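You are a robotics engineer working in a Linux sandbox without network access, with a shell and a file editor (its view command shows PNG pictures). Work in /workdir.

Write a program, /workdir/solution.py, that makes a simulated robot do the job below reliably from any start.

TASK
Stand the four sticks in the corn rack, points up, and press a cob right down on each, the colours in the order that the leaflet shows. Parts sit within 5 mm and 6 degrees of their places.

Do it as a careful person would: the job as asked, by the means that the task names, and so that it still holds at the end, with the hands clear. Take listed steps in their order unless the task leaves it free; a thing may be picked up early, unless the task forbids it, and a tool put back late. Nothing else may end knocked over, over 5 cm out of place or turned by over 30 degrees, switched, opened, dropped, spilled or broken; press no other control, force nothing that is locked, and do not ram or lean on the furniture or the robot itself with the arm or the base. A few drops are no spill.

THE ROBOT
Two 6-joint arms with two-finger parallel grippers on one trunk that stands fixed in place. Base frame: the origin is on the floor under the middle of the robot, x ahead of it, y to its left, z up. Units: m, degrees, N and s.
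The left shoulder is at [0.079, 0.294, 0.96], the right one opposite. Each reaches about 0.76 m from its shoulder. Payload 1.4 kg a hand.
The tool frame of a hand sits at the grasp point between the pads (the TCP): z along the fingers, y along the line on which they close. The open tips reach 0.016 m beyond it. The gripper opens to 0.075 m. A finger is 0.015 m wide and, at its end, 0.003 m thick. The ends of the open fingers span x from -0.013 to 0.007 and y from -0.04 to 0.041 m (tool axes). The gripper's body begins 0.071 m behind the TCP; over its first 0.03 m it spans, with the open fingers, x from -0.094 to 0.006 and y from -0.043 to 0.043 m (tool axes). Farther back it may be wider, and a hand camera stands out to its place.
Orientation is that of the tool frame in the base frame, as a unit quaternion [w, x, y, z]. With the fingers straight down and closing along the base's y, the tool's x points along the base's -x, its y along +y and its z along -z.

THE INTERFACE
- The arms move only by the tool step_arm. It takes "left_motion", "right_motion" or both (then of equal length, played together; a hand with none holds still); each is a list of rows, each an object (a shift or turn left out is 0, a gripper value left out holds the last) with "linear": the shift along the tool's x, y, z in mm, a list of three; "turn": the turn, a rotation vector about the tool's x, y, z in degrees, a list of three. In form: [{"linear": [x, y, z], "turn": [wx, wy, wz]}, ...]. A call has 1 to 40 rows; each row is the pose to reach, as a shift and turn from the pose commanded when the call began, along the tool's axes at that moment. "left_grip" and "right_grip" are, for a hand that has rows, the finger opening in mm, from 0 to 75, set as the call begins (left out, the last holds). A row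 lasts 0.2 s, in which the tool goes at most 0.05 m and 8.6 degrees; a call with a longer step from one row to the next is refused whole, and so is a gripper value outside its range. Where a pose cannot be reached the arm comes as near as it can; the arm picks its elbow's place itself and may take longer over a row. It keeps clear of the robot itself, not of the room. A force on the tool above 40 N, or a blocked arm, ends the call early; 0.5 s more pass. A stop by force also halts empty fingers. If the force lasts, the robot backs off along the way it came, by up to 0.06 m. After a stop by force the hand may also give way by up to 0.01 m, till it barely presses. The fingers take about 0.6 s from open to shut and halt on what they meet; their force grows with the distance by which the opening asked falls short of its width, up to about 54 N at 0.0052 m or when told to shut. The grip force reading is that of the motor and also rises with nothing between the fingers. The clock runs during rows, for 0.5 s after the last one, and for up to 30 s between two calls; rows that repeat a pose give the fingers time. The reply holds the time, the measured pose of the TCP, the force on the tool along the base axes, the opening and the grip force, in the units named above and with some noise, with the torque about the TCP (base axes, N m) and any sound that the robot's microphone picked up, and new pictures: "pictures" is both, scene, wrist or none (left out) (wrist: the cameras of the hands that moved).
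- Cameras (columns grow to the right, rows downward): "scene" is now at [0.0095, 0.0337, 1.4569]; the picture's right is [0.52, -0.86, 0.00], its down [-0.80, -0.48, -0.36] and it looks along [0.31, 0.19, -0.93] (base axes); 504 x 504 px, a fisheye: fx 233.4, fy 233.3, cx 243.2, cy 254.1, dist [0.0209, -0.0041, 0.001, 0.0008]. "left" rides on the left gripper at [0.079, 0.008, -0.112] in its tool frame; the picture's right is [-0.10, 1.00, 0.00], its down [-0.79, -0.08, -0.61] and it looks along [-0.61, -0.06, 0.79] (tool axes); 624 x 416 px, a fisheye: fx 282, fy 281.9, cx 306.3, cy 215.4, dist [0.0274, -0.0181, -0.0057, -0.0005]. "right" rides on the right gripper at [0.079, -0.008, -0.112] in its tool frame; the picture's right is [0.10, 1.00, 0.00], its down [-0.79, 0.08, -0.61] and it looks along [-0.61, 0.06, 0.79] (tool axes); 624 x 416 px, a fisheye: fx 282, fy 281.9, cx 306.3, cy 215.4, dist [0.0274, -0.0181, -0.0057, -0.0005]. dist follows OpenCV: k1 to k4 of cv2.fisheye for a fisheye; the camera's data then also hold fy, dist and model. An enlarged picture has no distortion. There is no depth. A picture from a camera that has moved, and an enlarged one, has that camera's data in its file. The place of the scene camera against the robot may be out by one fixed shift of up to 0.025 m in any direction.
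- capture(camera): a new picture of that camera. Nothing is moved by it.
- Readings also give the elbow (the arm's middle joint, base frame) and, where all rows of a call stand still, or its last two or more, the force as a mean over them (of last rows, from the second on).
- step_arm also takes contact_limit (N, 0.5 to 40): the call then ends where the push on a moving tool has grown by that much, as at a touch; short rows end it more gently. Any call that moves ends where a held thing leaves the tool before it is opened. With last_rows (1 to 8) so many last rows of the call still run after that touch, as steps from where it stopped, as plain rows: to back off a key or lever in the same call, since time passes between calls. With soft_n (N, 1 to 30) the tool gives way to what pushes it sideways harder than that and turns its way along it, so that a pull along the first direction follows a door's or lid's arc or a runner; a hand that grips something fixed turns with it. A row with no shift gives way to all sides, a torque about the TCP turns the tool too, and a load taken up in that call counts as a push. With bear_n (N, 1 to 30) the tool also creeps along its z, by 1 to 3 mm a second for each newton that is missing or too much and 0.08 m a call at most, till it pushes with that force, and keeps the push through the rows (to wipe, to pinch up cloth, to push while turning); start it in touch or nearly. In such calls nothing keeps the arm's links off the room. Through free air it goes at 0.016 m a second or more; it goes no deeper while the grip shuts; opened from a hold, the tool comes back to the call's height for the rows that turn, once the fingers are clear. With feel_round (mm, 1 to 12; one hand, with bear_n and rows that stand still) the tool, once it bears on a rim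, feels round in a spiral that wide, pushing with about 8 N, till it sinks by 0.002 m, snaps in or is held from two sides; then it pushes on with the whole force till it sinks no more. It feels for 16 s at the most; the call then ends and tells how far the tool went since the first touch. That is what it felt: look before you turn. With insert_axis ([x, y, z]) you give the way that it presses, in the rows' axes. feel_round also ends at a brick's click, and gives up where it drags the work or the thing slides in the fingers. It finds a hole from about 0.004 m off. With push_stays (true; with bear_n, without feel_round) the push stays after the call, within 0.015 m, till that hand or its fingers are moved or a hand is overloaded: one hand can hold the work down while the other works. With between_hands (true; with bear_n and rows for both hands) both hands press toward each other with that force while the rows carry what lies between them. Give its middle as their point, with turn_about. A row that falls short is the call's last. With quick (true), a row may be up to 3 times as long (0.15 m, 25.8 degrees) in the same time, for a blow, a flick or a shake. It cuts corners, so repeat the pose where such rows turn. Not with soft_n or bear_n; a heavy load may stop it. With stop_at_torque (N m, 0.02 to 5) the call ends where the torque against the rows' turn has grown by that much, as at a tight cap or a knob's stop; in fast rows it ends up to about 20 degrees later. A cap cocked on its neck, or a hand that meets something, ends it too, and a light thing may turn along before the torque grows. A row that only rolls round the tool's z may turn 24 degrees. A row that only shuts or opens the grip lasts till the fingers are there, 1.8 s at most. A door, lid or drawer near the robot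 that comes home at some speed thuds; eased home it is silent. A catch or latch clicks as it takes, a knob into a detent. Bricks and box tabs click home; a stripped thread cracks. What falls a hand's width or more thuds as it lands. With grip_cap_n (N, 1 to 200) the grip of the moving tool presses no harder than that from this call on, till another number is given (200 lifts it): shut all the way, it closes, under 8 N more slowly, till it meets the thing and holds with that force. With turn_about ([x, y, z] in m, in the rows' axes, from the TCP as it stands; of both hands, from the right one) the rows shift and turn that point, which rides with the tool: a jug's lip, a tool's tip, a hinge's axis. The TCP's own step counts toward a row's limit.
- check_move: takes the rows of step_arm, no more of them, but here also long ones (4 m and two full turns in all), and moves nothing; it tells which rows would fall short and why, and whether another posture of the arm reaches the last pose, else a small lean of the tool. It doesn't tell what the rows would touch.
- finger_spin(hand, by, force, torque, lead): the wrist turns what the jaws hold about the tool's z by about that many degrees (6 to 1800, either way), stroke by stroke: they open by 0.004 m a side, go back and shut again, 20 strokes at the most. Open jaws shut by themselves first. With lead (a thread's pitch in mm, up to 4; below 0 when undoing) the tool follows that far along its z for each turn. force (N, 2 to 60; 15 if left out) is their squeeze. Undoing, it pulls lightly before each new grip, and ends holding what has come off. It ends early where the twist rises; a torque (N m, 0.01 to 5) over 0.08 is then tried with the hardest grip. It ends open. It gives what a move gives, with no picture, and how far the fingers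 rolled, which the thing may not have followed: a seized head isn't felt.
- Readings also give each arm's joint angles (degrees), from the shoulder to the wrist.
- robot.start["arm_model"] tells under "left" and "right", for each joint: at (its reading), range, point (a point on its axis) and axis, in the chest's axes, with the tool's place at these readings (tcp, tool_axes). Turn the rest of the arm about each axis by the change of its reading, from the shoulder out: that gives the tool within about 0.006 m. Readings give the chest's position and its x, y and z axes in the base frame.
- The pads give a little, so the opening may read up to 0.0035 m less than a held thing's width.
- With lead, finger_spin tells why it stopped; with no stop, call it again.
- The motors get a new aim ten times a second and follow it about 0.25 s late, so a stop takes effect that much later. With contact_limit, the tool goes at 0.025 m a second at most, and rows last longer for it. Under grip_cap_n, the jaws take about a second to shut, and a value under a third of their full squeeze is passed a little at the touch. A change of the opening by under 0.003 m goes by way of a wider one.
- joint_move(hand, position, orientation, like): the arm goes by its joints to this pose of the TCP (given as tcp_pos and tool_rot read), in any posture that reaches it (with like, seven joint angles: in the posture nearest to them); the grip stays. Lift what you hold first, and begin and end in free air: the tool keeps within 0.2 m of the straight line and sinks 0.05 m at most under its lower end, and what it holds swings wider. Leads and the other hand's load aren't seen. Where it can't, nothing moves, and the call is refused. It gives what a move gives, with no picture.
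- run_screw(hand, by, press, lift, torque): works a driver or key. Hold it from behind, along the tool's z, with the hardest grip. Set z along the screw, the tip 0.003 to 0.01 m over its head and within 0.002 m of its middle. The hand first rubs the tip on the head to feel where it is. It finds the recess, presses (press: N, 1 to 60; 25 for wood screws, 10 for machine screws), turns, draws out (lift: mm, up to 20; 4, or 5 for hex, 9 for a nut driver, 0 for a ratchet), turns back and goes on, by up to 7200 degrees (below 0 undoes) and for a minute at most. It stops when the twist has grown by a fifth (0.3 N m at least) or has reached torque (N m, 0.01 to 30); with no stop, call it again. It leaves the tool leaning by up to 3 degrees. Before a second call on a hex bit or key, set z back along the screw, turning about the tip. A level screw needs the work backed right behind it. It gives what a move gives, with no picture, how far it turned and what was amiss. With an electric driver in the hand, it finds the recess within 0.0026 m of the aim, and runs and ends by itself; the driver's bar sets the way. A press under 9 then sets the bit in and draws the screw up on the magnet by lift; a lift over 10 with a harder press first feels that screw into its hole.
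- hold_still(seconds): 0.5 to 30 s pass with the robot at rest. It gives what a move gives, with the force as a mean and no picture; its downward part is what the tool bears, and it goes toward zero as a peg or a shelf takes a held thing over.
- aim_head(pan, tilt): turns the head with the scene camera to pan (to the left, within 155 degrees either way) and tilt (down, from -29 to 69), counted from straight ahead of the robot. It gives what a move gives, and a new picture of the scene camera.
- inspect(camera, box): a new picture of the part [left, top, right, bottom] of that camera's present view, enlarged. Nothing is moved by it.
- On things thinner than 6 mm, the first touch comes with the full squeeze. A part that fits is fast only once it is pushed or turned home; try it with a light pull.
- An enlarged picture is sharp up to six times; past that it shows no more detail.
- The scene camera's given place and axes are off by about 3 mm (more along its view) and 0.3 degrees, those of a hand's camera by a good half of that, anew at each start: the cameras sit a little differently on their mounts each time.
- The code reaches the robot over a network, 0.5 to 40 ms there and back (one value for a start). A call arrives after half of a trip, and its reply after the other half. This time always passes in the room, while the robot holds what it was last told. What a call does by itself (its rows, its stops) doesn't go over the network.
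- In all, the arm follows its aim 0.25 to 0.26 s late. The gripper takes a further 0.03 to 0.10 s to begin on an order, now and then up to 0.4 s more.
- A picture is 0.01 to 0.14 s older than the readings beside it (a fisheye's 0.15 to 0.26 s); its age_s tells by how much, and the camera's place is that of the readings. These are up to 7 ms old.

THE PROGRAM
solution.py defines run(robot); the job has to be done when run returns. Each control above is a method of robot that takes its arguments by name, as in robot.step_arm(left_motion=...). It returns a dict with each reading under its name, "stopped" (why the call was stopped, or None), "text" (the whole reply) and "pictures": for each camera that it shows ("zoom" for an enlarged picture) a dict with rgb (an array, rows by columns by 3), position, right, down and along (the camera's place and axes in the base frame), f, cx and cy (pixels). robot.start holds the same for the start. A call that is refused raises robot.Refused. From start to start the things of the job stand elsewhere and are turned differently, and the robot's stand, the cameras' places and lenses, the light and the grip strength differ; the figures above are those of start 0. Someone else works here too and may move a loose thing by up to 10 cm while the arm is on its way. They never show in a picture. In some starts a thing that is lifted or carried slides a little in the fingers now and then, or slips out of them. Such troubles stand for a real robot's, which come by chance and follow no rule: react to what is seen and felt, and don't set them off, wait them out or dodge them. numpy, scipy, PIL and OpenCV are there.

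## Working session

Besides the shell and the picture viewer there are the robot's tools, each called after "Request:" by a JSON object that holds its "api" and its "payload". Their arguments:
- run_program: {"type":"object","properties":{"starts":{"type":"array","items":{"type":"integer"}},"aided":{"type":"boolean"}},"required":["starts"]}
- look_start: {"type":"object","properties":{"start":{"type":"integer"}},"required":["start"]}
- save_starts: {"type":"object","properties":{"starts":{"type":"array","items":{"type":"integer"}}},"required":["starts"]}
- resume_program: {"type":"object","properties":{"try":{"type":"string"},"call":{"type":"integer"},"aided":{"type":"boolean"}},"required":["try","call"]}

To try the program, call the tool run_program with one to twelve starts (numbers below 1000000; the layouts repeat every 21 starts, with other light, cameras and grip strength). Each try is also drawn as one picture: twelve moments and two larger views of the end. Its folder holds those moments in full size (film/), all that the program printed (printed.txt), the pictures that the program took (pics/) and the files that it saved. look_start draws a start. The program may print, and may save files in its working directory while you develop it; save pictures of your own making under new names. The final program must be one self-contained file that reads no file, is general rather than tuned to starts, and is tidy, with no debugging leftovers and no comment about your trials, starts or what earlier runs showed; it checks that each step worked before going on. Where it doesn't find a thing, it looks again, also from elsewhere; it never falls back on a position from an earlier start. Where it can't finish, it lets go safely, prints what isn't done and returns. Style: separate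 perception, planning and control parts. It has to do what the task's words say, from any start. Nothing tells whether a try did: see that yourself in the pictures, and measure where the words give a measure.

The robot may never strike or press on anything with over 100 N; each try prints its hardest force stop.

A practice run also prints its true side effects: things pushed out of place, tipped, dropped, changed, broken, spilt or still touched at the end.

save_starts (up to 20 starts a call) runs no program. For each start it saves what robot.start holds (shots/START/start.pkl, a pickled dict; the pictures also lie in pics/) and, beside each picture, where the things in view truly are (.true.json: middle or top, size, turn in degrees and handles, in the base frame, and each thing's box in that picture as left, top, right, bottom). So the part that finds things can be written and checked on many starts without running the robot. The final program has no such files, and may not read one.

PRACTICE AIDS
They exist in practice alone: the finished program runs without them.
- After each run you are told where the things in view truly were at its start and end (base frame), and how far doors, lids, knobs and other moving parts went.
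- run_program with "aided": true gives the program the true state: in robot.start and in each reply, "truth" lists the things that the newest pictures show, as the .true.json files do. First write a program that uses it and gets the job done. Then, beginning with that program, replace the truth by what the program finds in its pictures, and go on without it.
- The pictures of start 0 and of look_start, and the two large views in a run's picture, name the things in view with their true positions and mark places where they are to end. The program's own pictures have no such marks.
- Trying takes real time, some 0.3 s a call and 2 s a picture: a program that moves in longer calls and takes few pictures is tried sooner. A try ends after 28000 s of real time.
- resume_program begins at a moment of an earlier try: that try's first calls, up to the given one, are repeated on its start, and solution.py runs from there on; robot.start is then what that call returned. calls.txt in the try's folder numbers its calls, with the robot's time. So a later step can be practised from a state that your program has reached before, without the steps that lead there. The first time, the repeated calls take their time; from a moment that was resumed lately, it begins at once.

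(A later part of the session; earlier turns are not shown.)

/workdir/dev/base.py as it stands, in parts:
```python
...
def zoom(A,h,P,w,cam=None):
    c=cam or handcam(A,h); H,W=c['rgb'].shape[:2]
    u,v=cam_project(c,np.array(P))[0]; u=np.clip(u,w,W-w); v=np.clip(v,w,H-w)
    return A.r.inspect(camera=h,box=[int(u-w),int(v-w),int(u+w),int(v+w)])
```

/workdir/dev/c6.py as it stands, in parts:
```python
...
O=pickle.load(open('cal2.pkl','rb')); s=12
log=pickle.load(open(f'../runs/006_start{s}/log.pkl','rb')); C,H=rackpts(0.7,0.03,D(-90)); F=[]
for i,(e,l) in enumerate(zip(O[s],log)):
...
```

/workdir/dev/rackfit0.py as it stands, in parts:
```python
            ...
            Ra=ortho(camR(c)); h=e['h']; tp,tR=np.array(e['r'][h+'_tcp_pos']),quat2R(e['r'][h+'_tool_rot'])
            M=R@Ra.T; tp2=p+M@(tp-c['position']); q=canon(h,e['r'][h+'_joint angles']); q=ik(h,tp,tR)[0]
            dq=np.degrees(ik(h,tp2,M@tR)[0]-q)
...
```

View /workdir/pics/m2.png

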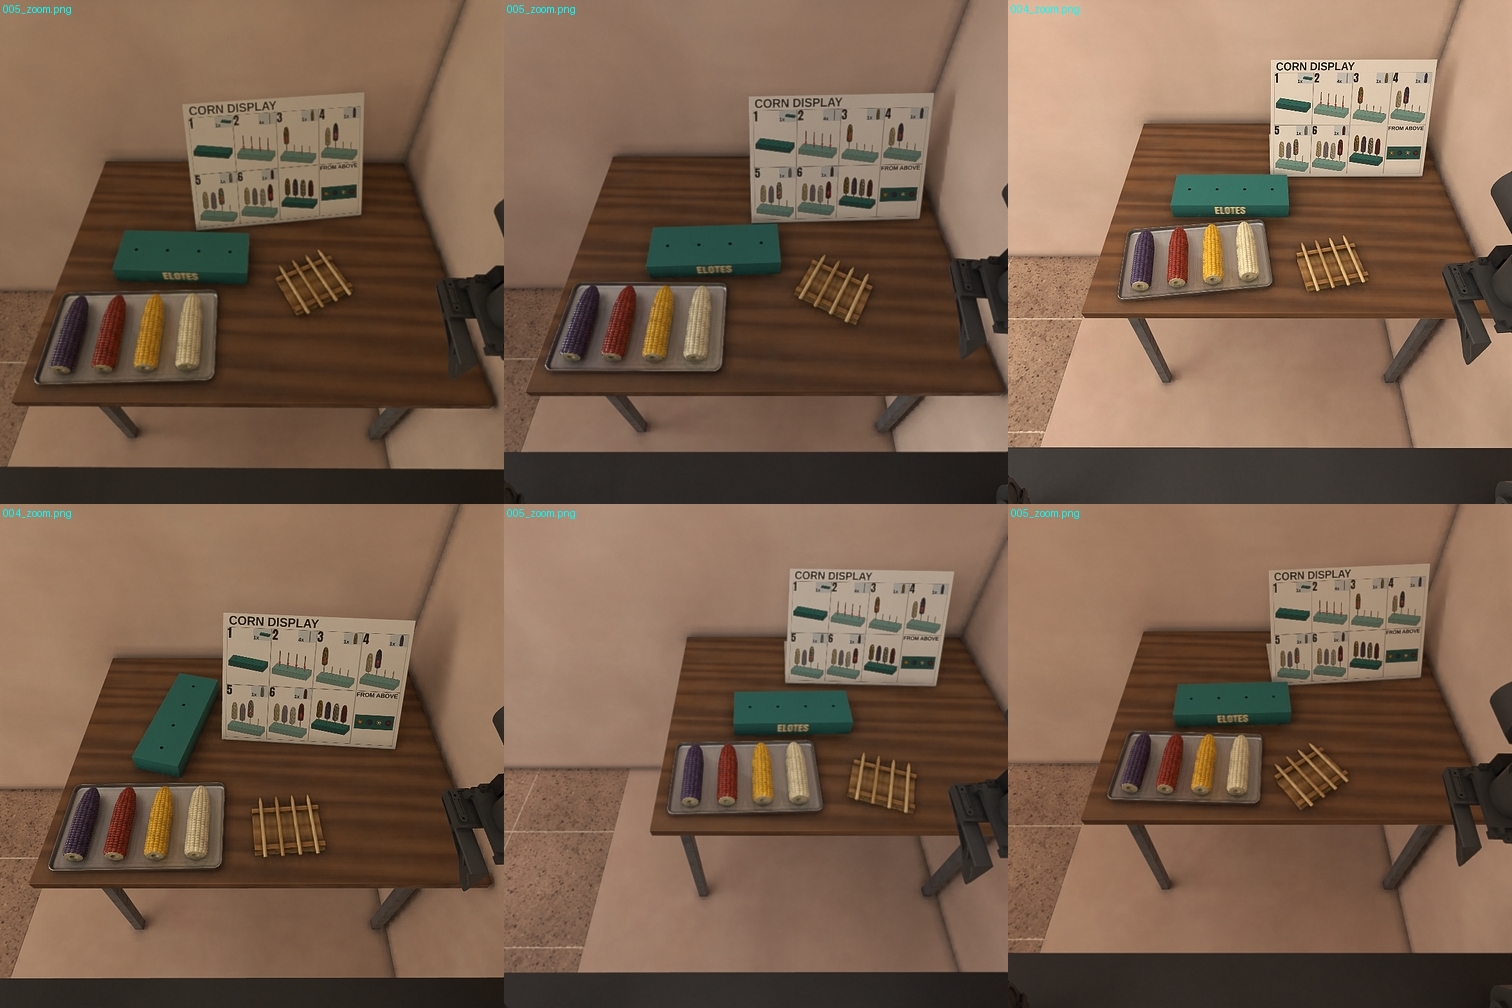

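View /workdir/pics/m1.png

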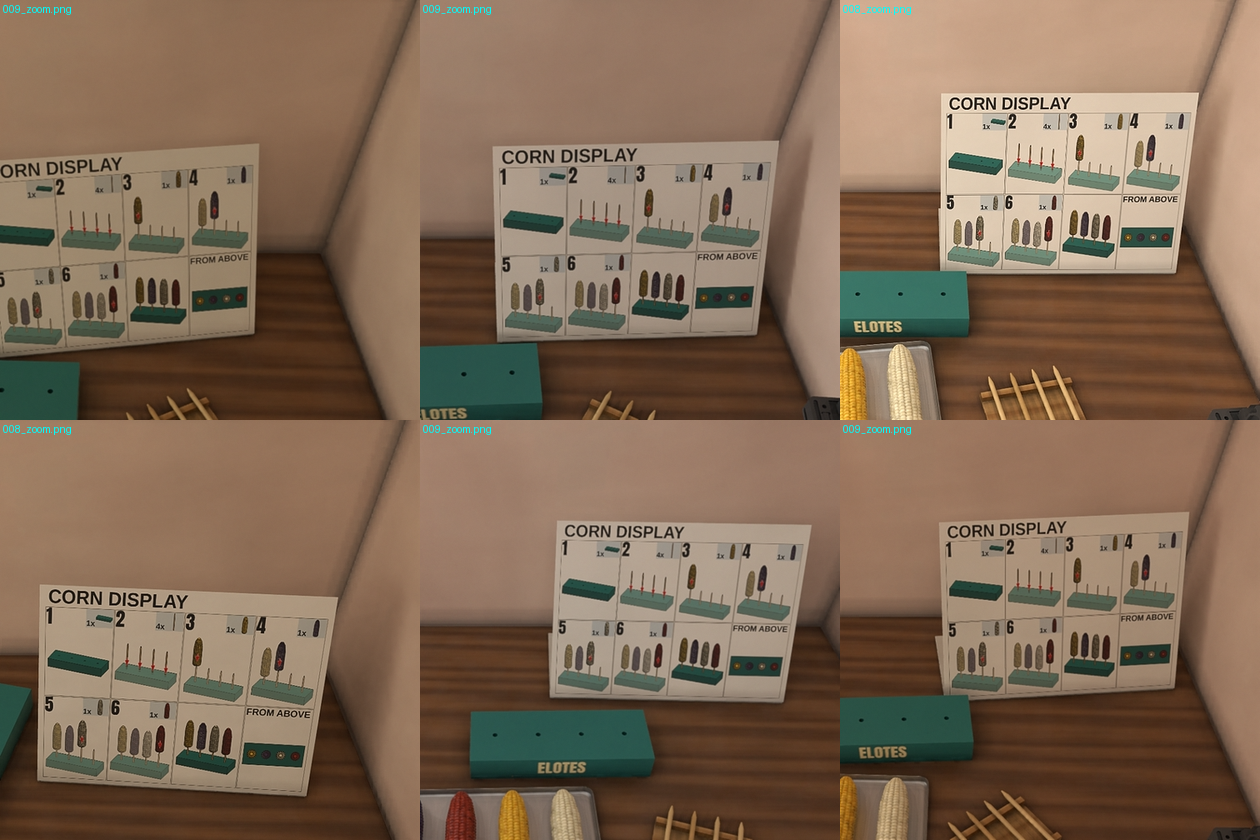

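```bash
mkdir -p /workdir/dev/parts && cd /workdir/dev/parts; cat > 10_geometry.py <<'E'
"""Stand four sticks in the corn rack and press a cob down on each, in the leaflet's order.

The arms' readings are too rough for the job, so the program first calibrates both arms and
all cameras on the rack. Every part is picked up lying, passed between the hands where that
gives a better hold, and guided into place under the eyes of both hand cameras.

Parts: geometry and kinematics, perception, planning, control. Lengths are in metres and
angles in radians; poses are 4 x 4 matrices in the base frame.
"""
import itertools
from dataclasses import dataclass, field, replace

import cv2
import numpy as np
from scipy import ndimage
from scipy.optimize import least_squares
from scipy.spatial.transform import Rotation

# ======================================================================================
# Geometry and kinematics
# ======================================================================================

DEG = np.pi / 180
X, Y, Z = np.eye(3)
HANDS = ("left", "right")
SIGN = {"left": 1.0, "right": -1.0}
OTHER = {"left": "right", "right": "left"}


class Trouble(Exception):
    """A step did not work."""


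def unit(v):
    return v / np.maximum(np.linalg.norm(v, axis=-1, keepdims=True), 1e-12)


def angle_between(a, b):
    return np.arccos(np.clip(np.sum(unit(a) * unit(b), -1), -1, 1))


def heading(angle):
    return np.stack([np.cos(angle), np.sin(angle), np.zeros_like(angle)], -1)


def turn(axis, angle):
    """Rotation about coordinate axis 0, 1 or 2, for one angle or an array of them."""
    angle = np.asarray(angle, float)
    i, j = (axis + 1) % 3, (axis + 2) % 3
    rot = np.zeros(angle.shape + (3, 3))
    rot[..., axis, axis] = 1
    rot[..., i, i] = rot[..., j, j] = np.cos(angle)
    rot[..., j, i] = np.sin(angle)
    rot[..., i, j] = -rot[..., j, i]
    return rot


def pose_of(position, rot=np.eye(3)):
    position = np.asarray(position, float)
    pose = np.zeros(np.broadcast_shapes(position.shape[:-1], rot.shape[:-2]) + (4, 4))
    pose[..., :3, :3], pose[..., :3, 3], pose[..., 3, 3] = rot, position, 1
    return pose


def inverse(pose):
    rot = np.swapaxes(pose[..., :3, :3], -1, -2)
    return pose_of(-(rot @ pose[..., :3, 3:])[..., 0], rot)


def apply(pose, points):
    """Points carried by one pose, or by each of an array of poses."""
    points = np.asarray(points, float)
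    if points.ndim == 1:
        return pose[..., :3, :3] @ points + pose[..., :3, 3]
    return points @ np.swapaxes(pose[..., :3, :3], -1, -2) + pose[..., None, :3, 3]


def shifted(pose, shift):
    return pose_of(pose[..., :3, 3] + shift, pose[..., :3, :3])


def nudge(six):
    """The pose that six numbers stand for: a shift and a rotation vector."""
    return pose_of(six[..., :3], Rotation.from_rotvec(six[..., 3:]).as_matrix())


def difference(a, b):
    """The six numbers that lead from pose a to pose b, in a's axes."""
    step = inverse(a) @ b
    return np.concatenate([step[..., :3, 3], Rotation.from_matrix(step[..., :3, :3]).as_rotvec()], -1)


def between(a, b, fractions):
    return a @ nudge(np.outer(fractions, difference(a, b)))


def swing(a, b):
    """The smallest rotation that takes direction a to direction b."""
    return Rotation.from_rotvec(unit(np.cross(a, b)) * angle_between(a, b)).as_matrix()


def slopes(function, at, step=1e-5):
    """Numerical derivative of a vector function, one column for each argument."""
    base = function(at)
    return np.stack([(function(at + step * e) - base) / step for e in np.eye(len(at))], -1)


# Joints are counted as: azimuth, shoulder, elbow, wrist pitch, wrist yaw, roll.
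# At zero the upper arm is upright, and the forearm and the tool point ahead.
ARM_ROOT = {hand: np.array([0.06, 0.3 * SIGN[hand], 0.96]) for hand in HANDS}
SHOULDER_OFFSET, UPPER_ARM, WRIST_LINK = 0.02, 0.264, 0.074
FOREARM = np.array([0.245, 0.0, 0.06])
WRIST_TO_TCP = np.array([0.044, 0.0, 0.1663])
TOOL_AT_ZERO = np.array([[0.0, 0.0, 1.0], [0.0, 1.0, 0.0], [-1.0, 0.0, 0.0]])
ELBOW_STRAIGHT = -np.arctan2(FOREARM[0], FOREARM[2])
JOINT_LOW = np.array([-100 * DEG, -60 * DEG, ELBOW_STRAIGHT, -88 * DEG, -88 * DEG, -118 * DEG])
JOINT_HIGH = np.array([100, 118, 85, 88, 88, 118]) * DEG


def tool_axes(azimuth, pitch, roll=0.0):
    """Tool orientation: pointing to the azimuth, down by the pitch, camera underneath at no roll."""
    return turn(2, azimuth) @ turn(1, pitch) @ turn(0, roll) @ TOOL_AT_ZERO


def joints_from_reading(hand, degrees):
    a, s = np.array(degrees, float) * DEG, SIGN[hand]
    return np.array([-s * a[0], a[1], a[3] - np.pi / 2, a[4], s * (a[5] - np.pi / 2), -s * a[6]])


def link_frames(hand, q):
    """Frames at the shoulder, the elbow, the wrist's pitch joint, its yaw joint, and the tool."""
    base = turn(2, q[..., 0])
    upper = base @ turn(1, q[..., 1])
    fore = upper @ turn(1, q[..., 2])
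    wrist = fore @ turn(1, q[..., 3])
    palm = wrist @ turn(2, q[..., 4])
    tool = palm @ turn(0, q[..., 5]) @ TOOL_AT_ZERO
    shoulder_at = ARM_ROOT[hand] + base[..., 0] * SHOULDER_OFFSET
    elbow_at = shoulder_at + upper[..., 2] * UPPER_ARM
    wrist_at = elbow_at + fore @ FOREARM
    palm_at = wrist_at + wrist[..., 0] * WRIST_LINK
    return (pose_of(shoulder_at, upper), pose_of(elbow_at, fore), pose_of(wrist_at, wrist),
            pose_of(palm_at, palm), pose_of(palm_at + tool @ WRIST_TO_TCP, tool))


def forward(hand, q):
    return link_frames(hand, q)[-1]


def solve_joints(hand, pose):
    """Joint angles for a tool pose; beyond its reach the elbow comes out straight."""
    rot = pose[..., :3, :3]
    palm = pose[..., :3, 3] - rot @ WRIST_TO_TCP - ARM_ROOT[hand]
    azimuth = np.arctan2(palm[..., 1], palm[..., 0])
    m = turn(2, -azimuth) @ rot @ TOOL_AT_ZERO.T
    pitch = np.arctan2(-m[..., 2, 0], m[..., 0, 0])
    out = np.hypot(palm[..., 0], palm[..., 1]) - SHOULDER_OFFSET - WRIST_LINK * np.cos(pitch)
    up = palm[..., 2] + WRIST_LINK * np.sin(pitch)
    a, b = UPPER_ARM, np.linalg.norm(FOREARM)
    bend = np.arccos(np.clip((out ** 2 + up ** 2 - a * a - b * b) / (2 * a * b), -1, 1))
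    shoulder = np.arctan2(out, up) - np.arctan2(b * np.sin(bend), a + b * np.cos(bend))
    elbow = bend + ELBOW_STRAIGHT
    wrist = (pitch - shoulder - elbow + np.pi) % (2 * np.pi) - np.pi
    return np.stack([azimuth, shoulder, elbow, wrist, np.arcsin(np.clip(m[..., 1, 0], -1, 1)),
                     np.arctan2(-m[..., 1, 2], m[..., 1, 1])], -1)


def joint_room(q):
    """How far the joints are from their limits; a nearly straight elbow counts as at its limit."""
    room = np.minimum(q - JOINT_LOW, JOINT_HIGH - q)
    room[..., 2] = np.minimum(room[..., 2], q[..., 2] - ELBOW_STRAIGHT - 9 * DEG)
    return room.min(-1)


def gravity_torques(hand, q):
    """Rough torque of the arm's own weight on each joint, in N m."""
    shoulder, elbow, wrist, palm, tool = link_frames(hand, q)
    at = [f[..., :3, 3] for f in (shoulder, elbow, wrist, palm)]
    masses = ((1.5, (at[0] + at[1]) / 2), (1.0, (at[1] + at[2]) / 2), (0.5, at[3]),
              (1.0, at[3] + 0.066 * tool[..., :3, 2]))
    axes = (shoulder[..., :3, 1],) * 3 + (palm[..., :3, 2],)
    torques = np.zeros(q.shape)
    for j in range(4):
        moment = sum(mass * np.cross(centre - at[j], -9.81 * Z) for mass, centre in masses[j:])
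        torques[..., j + 1] = np.sum(axes[j] * moment, -1)
    return torques


E
cat > 20_things.py <<'E'
# ======================================================================================
# The things of the job
# ======================================================================================

TABLE_HEIGHT_GUESS = 0.74

# The rack's frame lies on the table under its middle; x runs along the holes, from left
# to right for someone who faces the label.
RACK_HALF = np.array([0.145, 0.055])
RACK_HEIGHT = 0.045
RACK_CORNERS = np.array([[sx * RACK_HALF[0], sy * RACK_HALF[1], z] for z in (RACK_HEIGHT, 0.0)
                         for sx, sy in ((-1, -1), (1, -1), (1, 1), (-1, 1))])
RACK_HOLES = np.array([[x, 0.0, RACK_HEIGHT] for x in (-0.105, -0.035, 0.035, 0.105)])


E
cat > 30_view.py <<'E'
# ======================================================================================
# Perception: pictures, the rack, calibration
# ======================================================================================

def camera_pose(picture):
    axes = np.array([picture["right"], picture["down"], picture["along"]], float).T
    return pose_of(picture["position"], Rotation.from_matrix(axes).as_matrix())


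def fisheye_pixels(lens, local):
    """Where points, given in a fisheye camera's frame, lie in its picture."""
    off_axis = np.hypot(local[:, 0], local[:, 1])
    theta = np.arctan2(off_axis, local[:, 2])
    bent = theta * (1 + sum(k * theta ** (2 * i + 2) for i, k in enumerate(lens["dist"])))
    scale = (bent / np.maximum(off_axis, 1e-9))[:, None] * [lens["f"], lens["fy"]]
    return local[:, :2] * scale + [lens["cx"], lens["cy"]]


class View:
    """An enlarged picture, which has no distortion, with the best known pose of its camera."""

    def __init__(self, camera, picture, joints):
        self.camera, self.joints = camera, joints
        self.raw = np.asarray(picture["rgb"], np.float32)
        self.rgb = cv2.GaussianBlur(self.raw, (0, 0), 0.8)
        self.focal, self.centre = picture["f"], np.array([picture["cx"], picture["cy"]])
        self.read_pose = self.pose = camera_pose(picture)
        self.doubt = np.eye(6)      # covariance of the pose, in the camera's axes

    @property
    def eye(self):
        return self.pose[:3, 3]

    def project(self, points, pose=None):
        pose = self.pose if pose is None else pose
        local = (points - pose[:3, 3]) @ pose[:3, :3]
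        return self.centre + self.focal * local[..., :2] / np.maximum(local[..., 2:], 1e-3)

    def rays(self, pixels):
        flat = (np.asarray(pixels, float) - self.centre) / self.focal
        return unit(np.concatenate([flat, np.ones(flat.shape[:-1] + (1,))], -1) @ self.pose[:3, :3].T)

    def on_level(self, pixels, height):
        rays = self.rays(pixels)
        return self.eye + rays * (height - self.eye[2]) / np.minimum(rays[..., 2:], -1e-3)

    def sample(self, pixels, image=None):
        """The image at these pixels; NaN outside the picture."""
        image = self.rgb if image is None else image
        where = [pixels[..., 1], pixels[..., 0]]
        if image.ndim == 2:
            return ndimage.map_coordinates(image, where, order=1, cval=np.nan)
        return np.stack([self.sample(pixels, image[..., k]) for k in range(3)], -1)


def greenness(rgb):
    return (rgb[..., 1] - rgb[..., 0]) / (rgb.sum(-1) + 30)


def peaks(scores, places):
    """Place and height of each row's highest score, refined by a parabola; NaN at a row's end."""
    scores = np.nan_to_num(scores, nan=-1e9)
    best = scores.argmax(1)
    k = np.clip(best, 1, scores.shape[1] - 2)
    a, b, c = (scores[np.arange(len(k)), k + d] for d in (-1, 0, 1))
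    place = places[k] + (places[1] - places[0]) * 0.5 * (a - c) / np.minimum(a - 2 * b + c, -1e-9)
    return np.where((best == k) & (np.minimum(a, c) > -1e8), place, np.nan), b


@dataclass
class Marks:
    """Points of a model with where a picture shows them, each known along one direction."""
    points: np.ndarray
    pixels: np.ndarray
    normals: np.ndarray
    weights: np.ndarray

    def misses(self, view, camera):
        return np.sum((view.project(self.points, camera) - self.pixels) * self.normals, -1)

    @staticmethod
    def join(marks):
        return Marks(*(np.concatenate(column) for column in zip(*(vars(m).values() for m in marks))))


@dataclass
class RackSight:
    """The pose of a camera in the rack's frame, as one picture gives it."""
    view: View
    camera: np.ndarray
    information: np.ndarray
    holes: int


def rack_edges(eye):
    """Corner pairs of the rack's visible edges, and whether each lies on its outline."""
    faces = [eye[1] < -RACK_HALF[1], eye[0] > RACK_HALF[0], eye[1] > RACK_HALF[1], eye[0] < -RACK_HALF[0]]
    for i in range(4):
        j = (i + 1) % 4
        yield i, j, not faces[i]
        if faces[i]:
            yield i + 4, j + 4, True
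        if faces[i] != faces[j]:
            yield j, j + 4, True


def mark_rack_edges(view, camera, reach):
    """Look for the rack's edges within so many pixels of where this camera pose puts them."""
    middle = view.project(RACK_CORNERS.mean(0), camera)
    steps = np.arange(-reach - 1, reach + 1.01, 0.5)
    marks, sought = [], 0
    for i, j, outline in rack_edges(camera[:3, 3]):
        ends = RACK_CORNERS[[i, j]]
        points = np.linspace(*ends, int(np.linalg.norm(ends[1] - ends[0]) / 0.004))[1:-1]
        pixels = view.project(points, camera)
        normal = unit((pixels[-1] - pixels[0])[::-1] * [1, -1])
        normal = normal * np.sign(normal @ (pixels[0] - middle))
        colours = view.sample(pixels[:, None] + steps[:, None] * normal)
        green = greenness(colours)
        if reach > 4:
            offsets, strength = peaks(green[:, :-4] - green[:, 4:], steps[2:-2])
            good = outline & (strength > 0.06) & (np.nan_to_num(green).max(1) > 0.09)
        else:
            contrast = colours[:, :2].mean(1) - colours[:, -2:].mean(1)
            level = np.sum(colours * contrast[:, None], -1)
            offsets, _ = peaks(level[:, :-2] - level[:, 2:], steps[1:-1])
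            beyond = green[:, 0] - green[:, -1] > 0.04 if outline else green[:, -1] > 0.08
            good = (green[:, 0] > 0.08) & beyond & (np.linalg.norm(contrast, axis=1) > 6)
        good &= np.isfinite(offsets)
        count = good.sum()
        sought += np.isfinite(green[:, len(steps) // 2]).sum()
        if count >= 3:
            error = 0.25 if j < 4 else 0.5      # pixels; the foot lies in shadow
            marks.append(Marks(points[good], pixels[good] + offsets[good, None] * normal,
                               np.tile(normal, (count, 1)), np.full(count, 1 / error / np.sqrt(count / 3))))
    return marks, sought


def mark_rack_holes(view, camera, holes):
    """The middles of those of the given holes that the picture shows empty."""
    marks = []
    ring = heading(np.linspace(0, 2 * np.pi, 24, endpoint=False))
    for hole in RACK_HOLES[list(holes)]:
        outline = view.project(hole + 0.008 * ring, camera)
        around = view.sample(outline)
        if not np.all(greenness(around) > 0.06):
            continue
        mask = np.zeros(view.raw.shape[:2], np.uint8)
        cv2.fillConvexPoly(mask, np.round(outline).astype(np.int32), 1)
        pixels = np.argwhere(mask)[:, ::-1]
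        dark = np.clip((0.85 - view.raw[mask > 0, 1] / np.median(around[:, 1])) / 0.35, 0, 1)
        if dark.sum() > max(3, 0.08 * len(dark)):
            middle = dark @ pixels / dark.sum()
            marks.append(Marks(np.tile(hole, (2, 1)), np.tile(middle, (2, 1)), np.eye(2), np.full(2, 4.0)))
    return marks


def aim_at_rack(view, camera, reach):
    """Turn a camera pose so that the rack's outline covers as much green as it can."""
    shrink = 4
    green = cv2.resize(np.clip(greenness(view.rgb) / 0.06 - 1, -1, 1), None, fx=1 / shrink, fy=1 / shrink,
                       interpolation=cv2.INTER_AREA)
    pad = int(reach / shrink) + 1
    shape = np.zeros(green.shape, np.float32)
    corners = view.project(RACK_CORNERS, camera)
    cv2.fillConvexPoly(shape, cv2.convexHull(np.round(corners / shrink).astype(np.int32)), 1)
    shape -= 0.5 * (cv2.dilate(shape, np.ones((7, 7))) - shape)
    score = cv2.matchTemplate(np.pad(green, pad), shape, cv2.TM_CCORR)
    shift = (np.array(cv2.minMaxLoc(score)[3]) - pad) * shrink
    before, after = (np.append((p - view.centre) / view.focal, 1) for p in (corners.mean(0), corners.mean(0) + shift))
    return camera @ pose_of(np.zeros(3), swing(after, before))


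def sight_rack(view, rack, doubt, holes=range(4)):
    """Fit the rack in a view, given its rough pose and the doubt of the camera's pose against it."""
    start = inverse(rack) @ view.pose
    whiten = np.linalg.inv(np.linalg.cholesky(doubt))
    moves = slopes(lambda six: view.project(RACK_CORNERS.mean(0), start @ nudge(six)), np.zeros(6))
    reach = 3.5 * np.sqrt(np.trace(moves @ doubt @ moves.T)) + 4
    camera = aim_at_rack(view, start, reach) if reach > 25 else start
    for span in [r for r in (24, 14, 8) if r < 1.5 * reach] + [5, 3, 3]:
        marks, sought = mark_rack_edges(view, camera, span)
        found = mark_rack_holes(view, camera, holes) if span <= 5 else []
        if len(marks) < 2:
            return None
        marks = Marks.join(marks + found)
        scale = max(span / 4, 0.7)

        def residuals(six):
            misses = marks.misses(view, start @ nudge(six))
            robust = np.sign(misses) * scale * np.sqrt(np.log1p((misses / scale) ** 2))
            return np.concatenate([robust * marks.weights * 0.7 / scale, whiten @ six])

        camera = start @ nudge(least_squares(residuals, difference(start, camera), x_scale=0.01, max_nfev=12).x)
    close = np.abs(marks.misses(view, camera)) < 1.0
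    if close.sum() < max(30, 0.4 * sought) or close.mean() < 0.75:
        return None
    change = slopes(lambda six: (marks.misses(view, camera @ nudge(six)) * marks.weights)[close], np.zeros(6))
    return RackSight(view, camera, change.T @ change, len(found))


def spot_rack(view, table):
    """Rough pose of the rack from the largest green patch of a view, or None."""
    mask = cv2.morphologyEx((greenness(view.rgb) > 0.09).astype(np.uint8), cv2.MORPH_OPEN, np.ones((5, 5)))
    count, labels, stats, _ = cv2.connectedComponentsWithStats(mask)
    if count < 2:
        return None
    pixels = np.argwhere(labels == 1 + stats[1:, cv2.CC_STAT_AREA].argmax())[:, ::-1]
    flat = view.on_level(pixels, table + 0.6 * RACK_HEIGHT)[:, :2]
    middle, size, tilt = cv2.minAreaRect(flat.astype(np.float32))
    if not 1.2 * RACK_HALF[0] < max(size) < 3 * RACK_HALF[0]:
        return None
    yaw = (tilt + (0 if size[0] > size[1] else 90)) * DEG
    return pose_of([*middle, table], turn(2, yaw))


def label_side(sights):
    """Positive if the label is on the rack's -y face, negative if it is on the other one."""
    vote = 0.0
    along, up = np.meshgrid(np.linspace(-0.035, 0.035, 30), np.linspace(0.014, 0.032, 8))
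    for sight, side in itertools.product(sights, (-1, 1)):
        points = np.stack([along, np.full_like(up, side * RACK_HALF[1]), up], -1).reshape(-1, 3)
        facing = side * unit(sight.camera[:3, 3] - points.mean(0))[1]
        if facing < 0.2:
            continue
        green = greenness(sight.view.sample(sight.view.project(points, sight.camera))).reshape(up.shape)
        if np.isfinite(green).all() and (green > 0.05).mean() > 0.15:
            strokes = np.abs(np.diff((green > 0.05).astype(float), axis=1)).sum(1).mean()
            vote -= side * facing * np.clip(strokes / 3 - 1, -1, 1)
    return vote


class Calibration:
    """What the readings don't tell: each joint's offset and give, and each camera's true seat."""

    PLAY = np.array([0.15, 0.05, 0.05, 0.08, 0.1, 0.1]) * DEG       # differs from move to move
    ARM_MEAN = np.r_[np.zeros(6), np.array([0, 0.04, 0.07, 0.27, 0.3, 0]) * DEG, np.zeros(6)]
    ARM_SPREAD = np.r_[np.full(6, 2.2 * DEG), np.array([0.001, 0.04, 0.04, 0.12, 0.25, 0.001]) * DEG,
                       np.full(3, 0.0015), np.full(3, 0.2 * DEG)]
    SCENE_SPREAD = np.r_[np.full(3, 0.015), np.full(3, 0.3 * DEG)]
    RACK_SPREAD = np.array([0.1, 0.1, 0.005, 0.3])
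    SLOTS = {"left": slice(0, 18), "right": slice(18, 36), "scene": slice(36, 42), "rack": slice(42, 46)}

    def __init__(self):
        self.mean = np.r_[self.ARM_MEAN, self.ARM_MEAN, np.zeros(6), 0, 0, TABLE_HEIGHT_GUESS, 0]
        self.spread = np.r_[self.ARM_SPREAD, self.ARM_SPREAD, self.SCENE_SPREAD, self.RACK_SPREAD]
        self.values = self.mean.copy()
        self.covariance = np.diag(self.spread ** 2)
        self.sights = []

    def joint_errors(self, hand, q, values=None):
        own = (self.values if values is None else values)[self.SLOTS[hand]]
        return own[:6] + own[6:12] * gravity_torques(hand, q)

    def camera(self, view, values=None, play=0.0):
        """True pose of a view's camera."""
        own = (self.values if values is None else values)[self.SLOTS[view.camera]]
        if view.camera == "scene":
            return shifted(view.read_pose, own[:3]) @ nudge(np.r_[np.zeros(3), own[3:]])
        hand, q = view.camera, view.joints
        read, true = forward(hand, np.array([q, q + self.joint_errors(hand, q, values) + play]))
        return true @ inverse(read) @ view.read_pose @ nudge(own[12:])

    def rack(self, values=None):
        x, y, z, yaw = (self.values if values is None else values)[self.SLOTS["rack"]]
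        return pose_of([x, y, z], turn(2, yaw))

    def play_doubt(self, view):
        """Covariance of a camera's pose that is left after any calibration."""
        floor = np.diag(np.r_[np.full(3, 0.0002), np.full(3, 0.02 * DEG)] ** 2)
        if view.camera == "scene":
            return floor
        pose = self.camera(view)
        moves = slopes(lambda play: difference(pose, self.camera(view, play=play)), np.zeros(6)) * self.PLAY
        return moves @ moves.T + floor

    def against_rack(self, view, values):
        return inverse(self.rack(values)) @ self.camera(view, values)

    def doubt_against_rack(self, view):
        pose = self.against_rack(view, self.values)
        moves = slopes(lambda values: difference(pose, self.against_rack(view, values)), self.values)
        return moves @ self.covariance @ moves.T + self.play_doubt(view)

    def restart_rack(self, rack):
        """Take the rack to stand near this pose, keeping all that is known of the robot."""
        slot = self.SLOTS["rack"]
        self.values[slot] = [*rack[:3, 3], np.arctan2(rack[1, 0], rack[0, 0])]
        free = [slot.start, slot.start + 1, slot.start + 3]
        self.covariance[free, :] = self.covariance[:, free] = 0
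        self.covariance[free, free] = np.array([0.02, 0.02, 5 * DEG]) ** 2
        self.mean, self.prior, self.sights = self.values.copy(), self.covariance.copy(), []

    def learn(self, sight):
        """Add a sight of the rack and solve again; returns how badly the sight fits the others."""
        doubt = np.linalg.inv(sight.information + 1e-3 * np.eye(6)) + self.play_doubt(sight.view)
        sights = self.sights + [(sight, np.linalg.inv(np.linalg.cholesky(doubt)))]
        whiten = np.linalg.inv(np.linalg.cholesky(self.prior))

        def residuals(values):
            misses = [w @ difference(s.camera, self.against_rack(s.view, values)) for s, w in sights]
            return np.concatenate(misses + [whiten @ (values - self.mean)])

        values = self.values
        for _ in range(3 if len(sights) < 4 or sight.view.camera != sights[-2][0].view.camera else 1):
            change = slopes(residuals, values)
            covariance = np.linalg.inv(change.T @ change)
            values = values - covariance @ change.T @ residuals(values)
        misfit = np.sum(residuals(values) ** 2) - np.sum(np.delete(residuals(self.values), np.s_[6 * len(self.sights):6 * len(sights)]) ** 2)
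        if misfit < 60:
            self.sights, self.values, self.covariance = sights, values, covariance
        return misfit


E
cd ..; cat > t_cal.py <<'E'
import glob,pickle,time
for f in sorted(glob.glob('parts/[1-3]*.py')): exec(open(f).read())
np.set_printoptions(precision=2,suppress=True,linewidth=200)
import json
from PIL import Image
def loadpic(f):
    j=json.load(open(f.replace('.png','.json'))); j['rgb']=np.array(Image.open(f).convert('RGB')); return j
for s in (6,12,17):
    log=pickle.load(open(f'../runs/006_start{s}/log.pkl','rb')); cal=Calibration()
    v=View('scene',loadpic(sorted(glob.glob(f'../runs/006_start{s}/pics/*zoom.png'))[0]),None)
    rack=spot_rack(v,0.74); cal.restart_rack(rack); v.pose=cal.camera(v)
    sg=sight_rack(v,cal.rack(),cal.doubt_against_rack(v)); print('scene',sg.holes,cal.learn(sg),cal.values[36:]*1000)
    t0=time.time()
    for i in list(range(0,8))+list(range(31,39))+list(range(8,14))+list(range(40,46)):
        e=log[i]; h=e['h']; v=View(h,e['pic'],joints_from_reading(h,e['r'][h+'_joint angles'])); v.pose=cal.camera(v)
        sg=sight_rack(v,cal.rack(),cal.doubt_against_rack(v))
        if sg is None: print(i,'none'); continue
        P=np.array([0,0,0.045]); miss=(apply(inverse(sg.camera),P)-apply(inverse(cal.against_rack(v,cal.values)),P))*1000
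        m=cal.learn(sg) if (i<8 or 30<i<39) else -1
        print(i,h[0],sg.holes,'miss',miss,'rot',difference(sg.camera,cal.against_rack(v,cal.values))[3:]/DEG,'chi %.1f'%m)
    print('t',time.time()-t0,'rack',cal.values[42:45]*1000,cal.values[45]/DEG,'scene',cal.values[36:39]*1000,cal.values[39:42]/DEG,'label',label_side([a for a,_ in cal.sights]))
    for k in (0,18): print(cal.values[k:k+12]/DEG,cal.values[k+12:k+15]*1000,cal.values[k+15:k+18]/DEG)
    print('sd',np.sqrt(np.diag(cal.covariance))[[12,13,14,42,43,44]]*1000)
E
python3 t_cal.py
```

```text
scene 4 1.9801905849116492 [  -4.83   -0.44   16.07   -2.52   -1.1     1.12  686.15   20.62  738.21 1570.87]
0 r 4 miss [-0.57 -1.7  20.79] rot [-0.01 -0.   -0.02] chi 3.6
1 r 4 miss [-2.61 19.57  6.37] rot [-1.97  0.17 -1.49] chi 68.9
2 r 4 miss [-2.02 21.93 10.47] rot [-0.31 -0.08 -0.17] chi 44.3
3 r 4 miss [-1.55  9.01  0.54] rot [-0.48 -0.06  0.01] chi 35.8
4 r 4 miss [-4.05  0.19 -1.85] rot [ 0.05 -0.23  0.05] chi 15.8
5 r 4 miss [-2.36  6.61  1.01] rot [-0.14 -0.15  0.35] chi 27.4
6 r 3 miss [3.16 1.39 0.9 ] rot [-0.17  0.2  -0.2 ] chi 8.6
7 r 3 miss [ 0.43 -0.82 -0.2 ] rot [ 0.03  0.04 -0.06] chi 0.8
31 l 4 miss [  7.96 -12.38  19.94] rot [0.07 0.04 0.  ] chi 18.3
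32 l 4 miss [0.57 0.4  0.48] rot [ 0.06  0.12 -0.03] chi 4.5
33 l 4 miss [-3.97 -5.69 -0.35] rot [ 0.14  0.02 -0.07] chi 17.1
34 l 3 miss [-2.46 -3.    3.01] rot [ 0.02 -0.08  0.02] chi 15.4
35 l 4 miss [-2.65 -0.33  1.38] rot [ 0.02 -0.08 -0.09] chi 5.3
36 l 4 miss [ 1.07 -0.99 -0.79] rot [-0.    0.14 -0.12] chi 6.2
37 l 4 miss [ 0.22 -0.55 -0.18] rot [ 0.04  0.09 -0.07] chi 1.2
38 l 4 miss [-1.49  1.49  1.85] rot [-0.11 -0.16  0.1 ] chi 7.8
8 r 4 miss [-2.37  0.72  0.58] rot [-0.12 -0.18 -0.16] chi -1.0
9 r 4 miss [-1.77 12.86  2.87] rot [-0.9  -0.19  0.77] chi -1.0
10 r 4 miss [-3.32  1.87  1.31] rot [-0.09 -0.29  0.25] chi -1.0
11 r 4 miss [-7.31  9.85  2.7 ] rot [-0.93 -0.32 -0.66] chi -1.0
12 r 4 miss [-1.79  1.56  0.25] rot [-0.18 -0.24 -0.39] chi -1.0
13 r 4 miss [-8.26 10.89  4.51] rot [-0.75 -0.44 -1.32] chi -1.0
40 l 4 miss [-0.52 -0.24  0.19] rot [ 0.02  0.01 -0.05] chi -1.0
41 l 4 miss [-2.17 -0.66  0.3 ] rot [ 0.03 -0.08 -0.03] chi -1.0
42 l 4 miss [ 1.13  0.86 -0.56] rot [-0.03  0.12  0.04] chi -1.0
43 l 4 miss [ 0.04 -1.03 -0.23] rot [0.07 0.03 0.02] chi -1.0
44 l 4 miss [-0.84 -0.58 -0.84] rot [ 0.07 -0.09  0.07] chi -1.0
45 l 4 miss [0.66 0.1  0.34] rot [-0.03  0.11 -0.02] chi -1.0
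t 27.388354778289795 rack [694.24  11.62 737.43] 88.342139730548 scene [ 2.81  3.8  15.04] [-0.13  0.8   1.25] label -7.27912251559696
[-1.59 -1.44  1.12 -1.9  -0.18 -1.25  0.    0.06  0.07  0.27  0.21  0.  ] [-0.54  0.74 -2.4 ] [-0.42  0.1   0.09]
[-2.91  0.81  2.15  2.33  2.86  0.98  0.   -0.21  0.06  0.03  0.47  0.  ] [-0.71 -1.38  2.19] [ 0.29 -0.32 -0.21]
sd [0.68 0.76 0.88 1.02 1.96 1.23]
scene 4 1.3164850187681447 [  -4.22    0.86   11.45   -0.37    2.1    -2.19  695.01   22.35  738.73 1565.15]
0 r 4 miss [ 2.12  1.61 12.04] rot [-0.01  0.   -0.01] chi 1.7
1 r 4 miss [-0.72  6.87  1.07] rot [-0.1  -0.04 -0.09] chi 8.9
2 r 4 miss [-0.2   4.09 -3.24] rot [-0.06  0.02  0.1 ] chi 11.1
3 r 4 miss [-2.48  0.39 -2.05] rot [-0.07 -0.12  0.09] chi 6.0
4 r 4 miss [ 1.47 -0.64 -2.71] rot [0.09 0.02 0.06] chi 8.9
5 r 4 miss [ 0.3   2.33 -1.84] rot [-0.04 -0.02  0.11] chi 11.6
6 r 4 miss [-0.96  0.55 -0.14] rot [-0.05 -0.04 -0.08] chi 0.8
7 r 3 miss [ 0.94 -0.3  -0.04] rot [0.03 0.07 0.05] chi 0.5
31 l 4 miss [-25.9   25.31   3.16] rot [-0.06 -0.11 -0.02] chi 12.5
32 l 4 miss [ 3.76 -1.8  -0.11] rot [-0.01  0.07  0.09] chi 4.3
33 l 4 miss [ 2.92  1.14 -0.68] rot [-0.05  0.06 -0.03] chi 3.3
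34 none
35 l 3 miss [-0.98 -1.91  1.04] rot [-0.   -0.21  0.08] chi 7.4
36 l 2 miss [2.03 9.71 2.1 ] rot [-0.1   0.02 -0.03] chi 12.0
37 l 4 miss [ 1.92 -1.35 -0.38] rot [ 0.09  0.09 -0.01] chi 2.9
38 none
8 r 4 miss [-2.62 -0.73 -0.29] rot [ 0.05 -0.19 -0.03] chi -1.0
9 r 4 miss [-0.97  3.85  0.36] rot [-0.25 -0.13  0.2 ] chi -1.0
10 r 4 miss [-2.28  0.42 -0.1 ] rot [ 0.03 -0.21  0.13] chi -1.0
11 r 4 miss [-5.11  2.35 -0.09] rot [-0.23 -0.21 -0.31] chi -1.0
12 r 4 miss [-4.08 -1.19 -1.83] rot [ 0.03 -0.28 -0.14] chi -1.0
13 r 4 miss [-3.93  2.58  1.83] rot [-0.31 -0.03 -0.46] chi -1.0
40 l 4 miss [ 1.3  -0.41  0.18] rot [-0.02 -0.03  0.19] chi -1.0
41 l 3 miss [-2.87 -1.03 -0.08] rot [ 0.07 -0.26  0.07] chi -1.0
42 l 4 miss [-2.45  2.39 -0.96] rot [-0.25 -0.09 -0.14] chi -1.0
43 l 4 miss [ 2.23 -0.72 -0.53] rot [0.09 0.04 0.16] chi -1.0
44 l 4 miss [-3.1  -0.89 -0.25] rot [ 0.04 -0.33  0.28] chi -1.0
45 l 4 miss [ 1.69 -0.18  0.2 ] rot [-0.07 -0.01  0.21] chi -1.0
t 23.59992504119873 rack [682.06  37.28 737.94] 90.5664736727128 scene [-16.72   8.25  10.87] [-0.03 -0.36 -0.75] label -5.751407914045682
[-0.12  1.13 -0.05  4.39  2.82 -2.67  0.   -0.04  0.07  0.31  0.27  0.  ] [-1.74  1.18  2.68] [-0.13 -0.01  0.05]
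[ 0.73  0.11  0.33  2.37  0.05  1.67  0.   -0.05  0.08  0.22  0.24  0.  ] [ 2.19 -0.08  0.16] [ 0.06 -0.11 -0.18]
sd [0.74 0.82 1.1  1.06 2.08 1.32]
scene 4 0.49192730077390284 [  -3.35   -0.13    7.98    0.4    -0.59    0.58  691.82   20.35  739.11 1567.91]
0 r 4 miss [-0.4  -0.74 15.59] rot [ 0. -0. -0.] chi 2.2
1 r 4 miss [-4.32  1.   -0.66] rot [-0.03 -0.15 -0.  ] chi 1.9
2 r 4 miss [ 0.37 -0.27 -0.17] rot [0.02 0.01 0.03] chi 0.2
3 r 4 miss [-3.1  -0.77 -0.27] rot [ 0.03 -0.19  0.11] chi 3.0
4 r 4 miss [-0.43  2.1   0.07] rot [-0.05 -0.05  0.05] chi 4.6
5 r 4 miss [-0.93  2.28  1.06] rot [-0.05 -0.05  0.07] chi 3.2
6 r 4 miss [ 0.91 -1.46 -0.73] rot [0.08 0.05 0.01] chi 3.1
7 r 4 miss [0.59 0.25 0.19] rot [-0.01  0.04  0.07] chi 0.6
31 l 4 miss [-1.16 -3.07  2.47] rot [-0.02 -0.02 -0.01] chi 1.0
32 l 4 miss [ 1.17 -0.57  0.31] rot [0.02 0.01 0.04] chi 1.0
33 l 4 miss [-0.17  0.53  0.07] rot [-0.03 -0.01 -0.01] chi 0.2
34 none
35 l 4 miss [-2.97 -0.45  1.45] rot [-0.01 -0.23  0.01] chi 3.6
36 l 4 miss [-0.94  2.45  0.8 ] rot [-0.06 -0.04 -0.07] chi 1.6
37 l 4 miss [ 1.33 -0.41 -0.19] rot [ 0.02  0.1  -0.04] chi 0.8
38 l 4 miss [-2.42  0.45  0.87] rot [-0.06 -0.21  0.14] chi 3.3
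8 r 4 miss [-1.25 -1.95 -0.76] rot [ 0.17 -0.14  0.04] chi -1.0
9 r 4 miss [-1.27  1.48  2.66] rot [-0.07 -0.06  0.15] chi -1.0
10 r 4 miss [-3.57  0.51  0.35] rot [ 0.01 -0.28  0.09] chi -1.0
11 r 4 miss [-0.73 -1.5  -1.05] rot [ 0.11 -0.05  0.05] chi -1.0
12 r 4 miss [ 0.29 -2.02 -1.33] rot [ 0.15 -0.07  0.04] chi -1.0
13 r 4 miss [2.27 0.02 1.95] rot [-0.05  0.21  0.04] chi -1.0
40 l 4 miss [ 1.04 -0.42 -0.41] rot [0.   0.05 0.01] chi -1.0
41 l 4 miss [-2.09 -0.12  0.25] rot [-0.01 -0.18  0.04] chi -1.0
42 l 4 miss [-1.4   1.22 -0.37] rot [-0.11 -0.06 -0.02] chi -1.0
43 l 4 miss [ 0.89 -0.16 -0.23] rot [0.01 0.06 0.05] chi -1.0
44 l 4 miss [-2.18 -0.49 -0.27] rot [ 0.04 -0.18  0.09] chi -1.0
45 l 4 miss [ 1.61 -0.26 -0.58] rot [-0.04  0.09  0.02] chi -1.0
t 22.583975791931152 rack [695.53  31.43 739.18] 89.99411335738183 scene [0.38 9.34 8.03] [ 0.03 -0.14 -0.08] label -7.1219449434602184
[-0.08 -0.04 -0.41  1.    0.59  0.35  0.    0.02  0.07  0.28  0.28  0.  ] [-0.61  0.86  0.2 ] [-0.06  0.04  0.06]
[-0.77 -0.85  0.59  0.37  2.17 -0.71  0.    0.04  0.07  0.27  0.34  0.  ] [ 0.59 -0.79 -0.89] [ 0.05 -0.04 -0.06]
sd [0.72 0.81 1.07 0.98 1.94 1.27]
```

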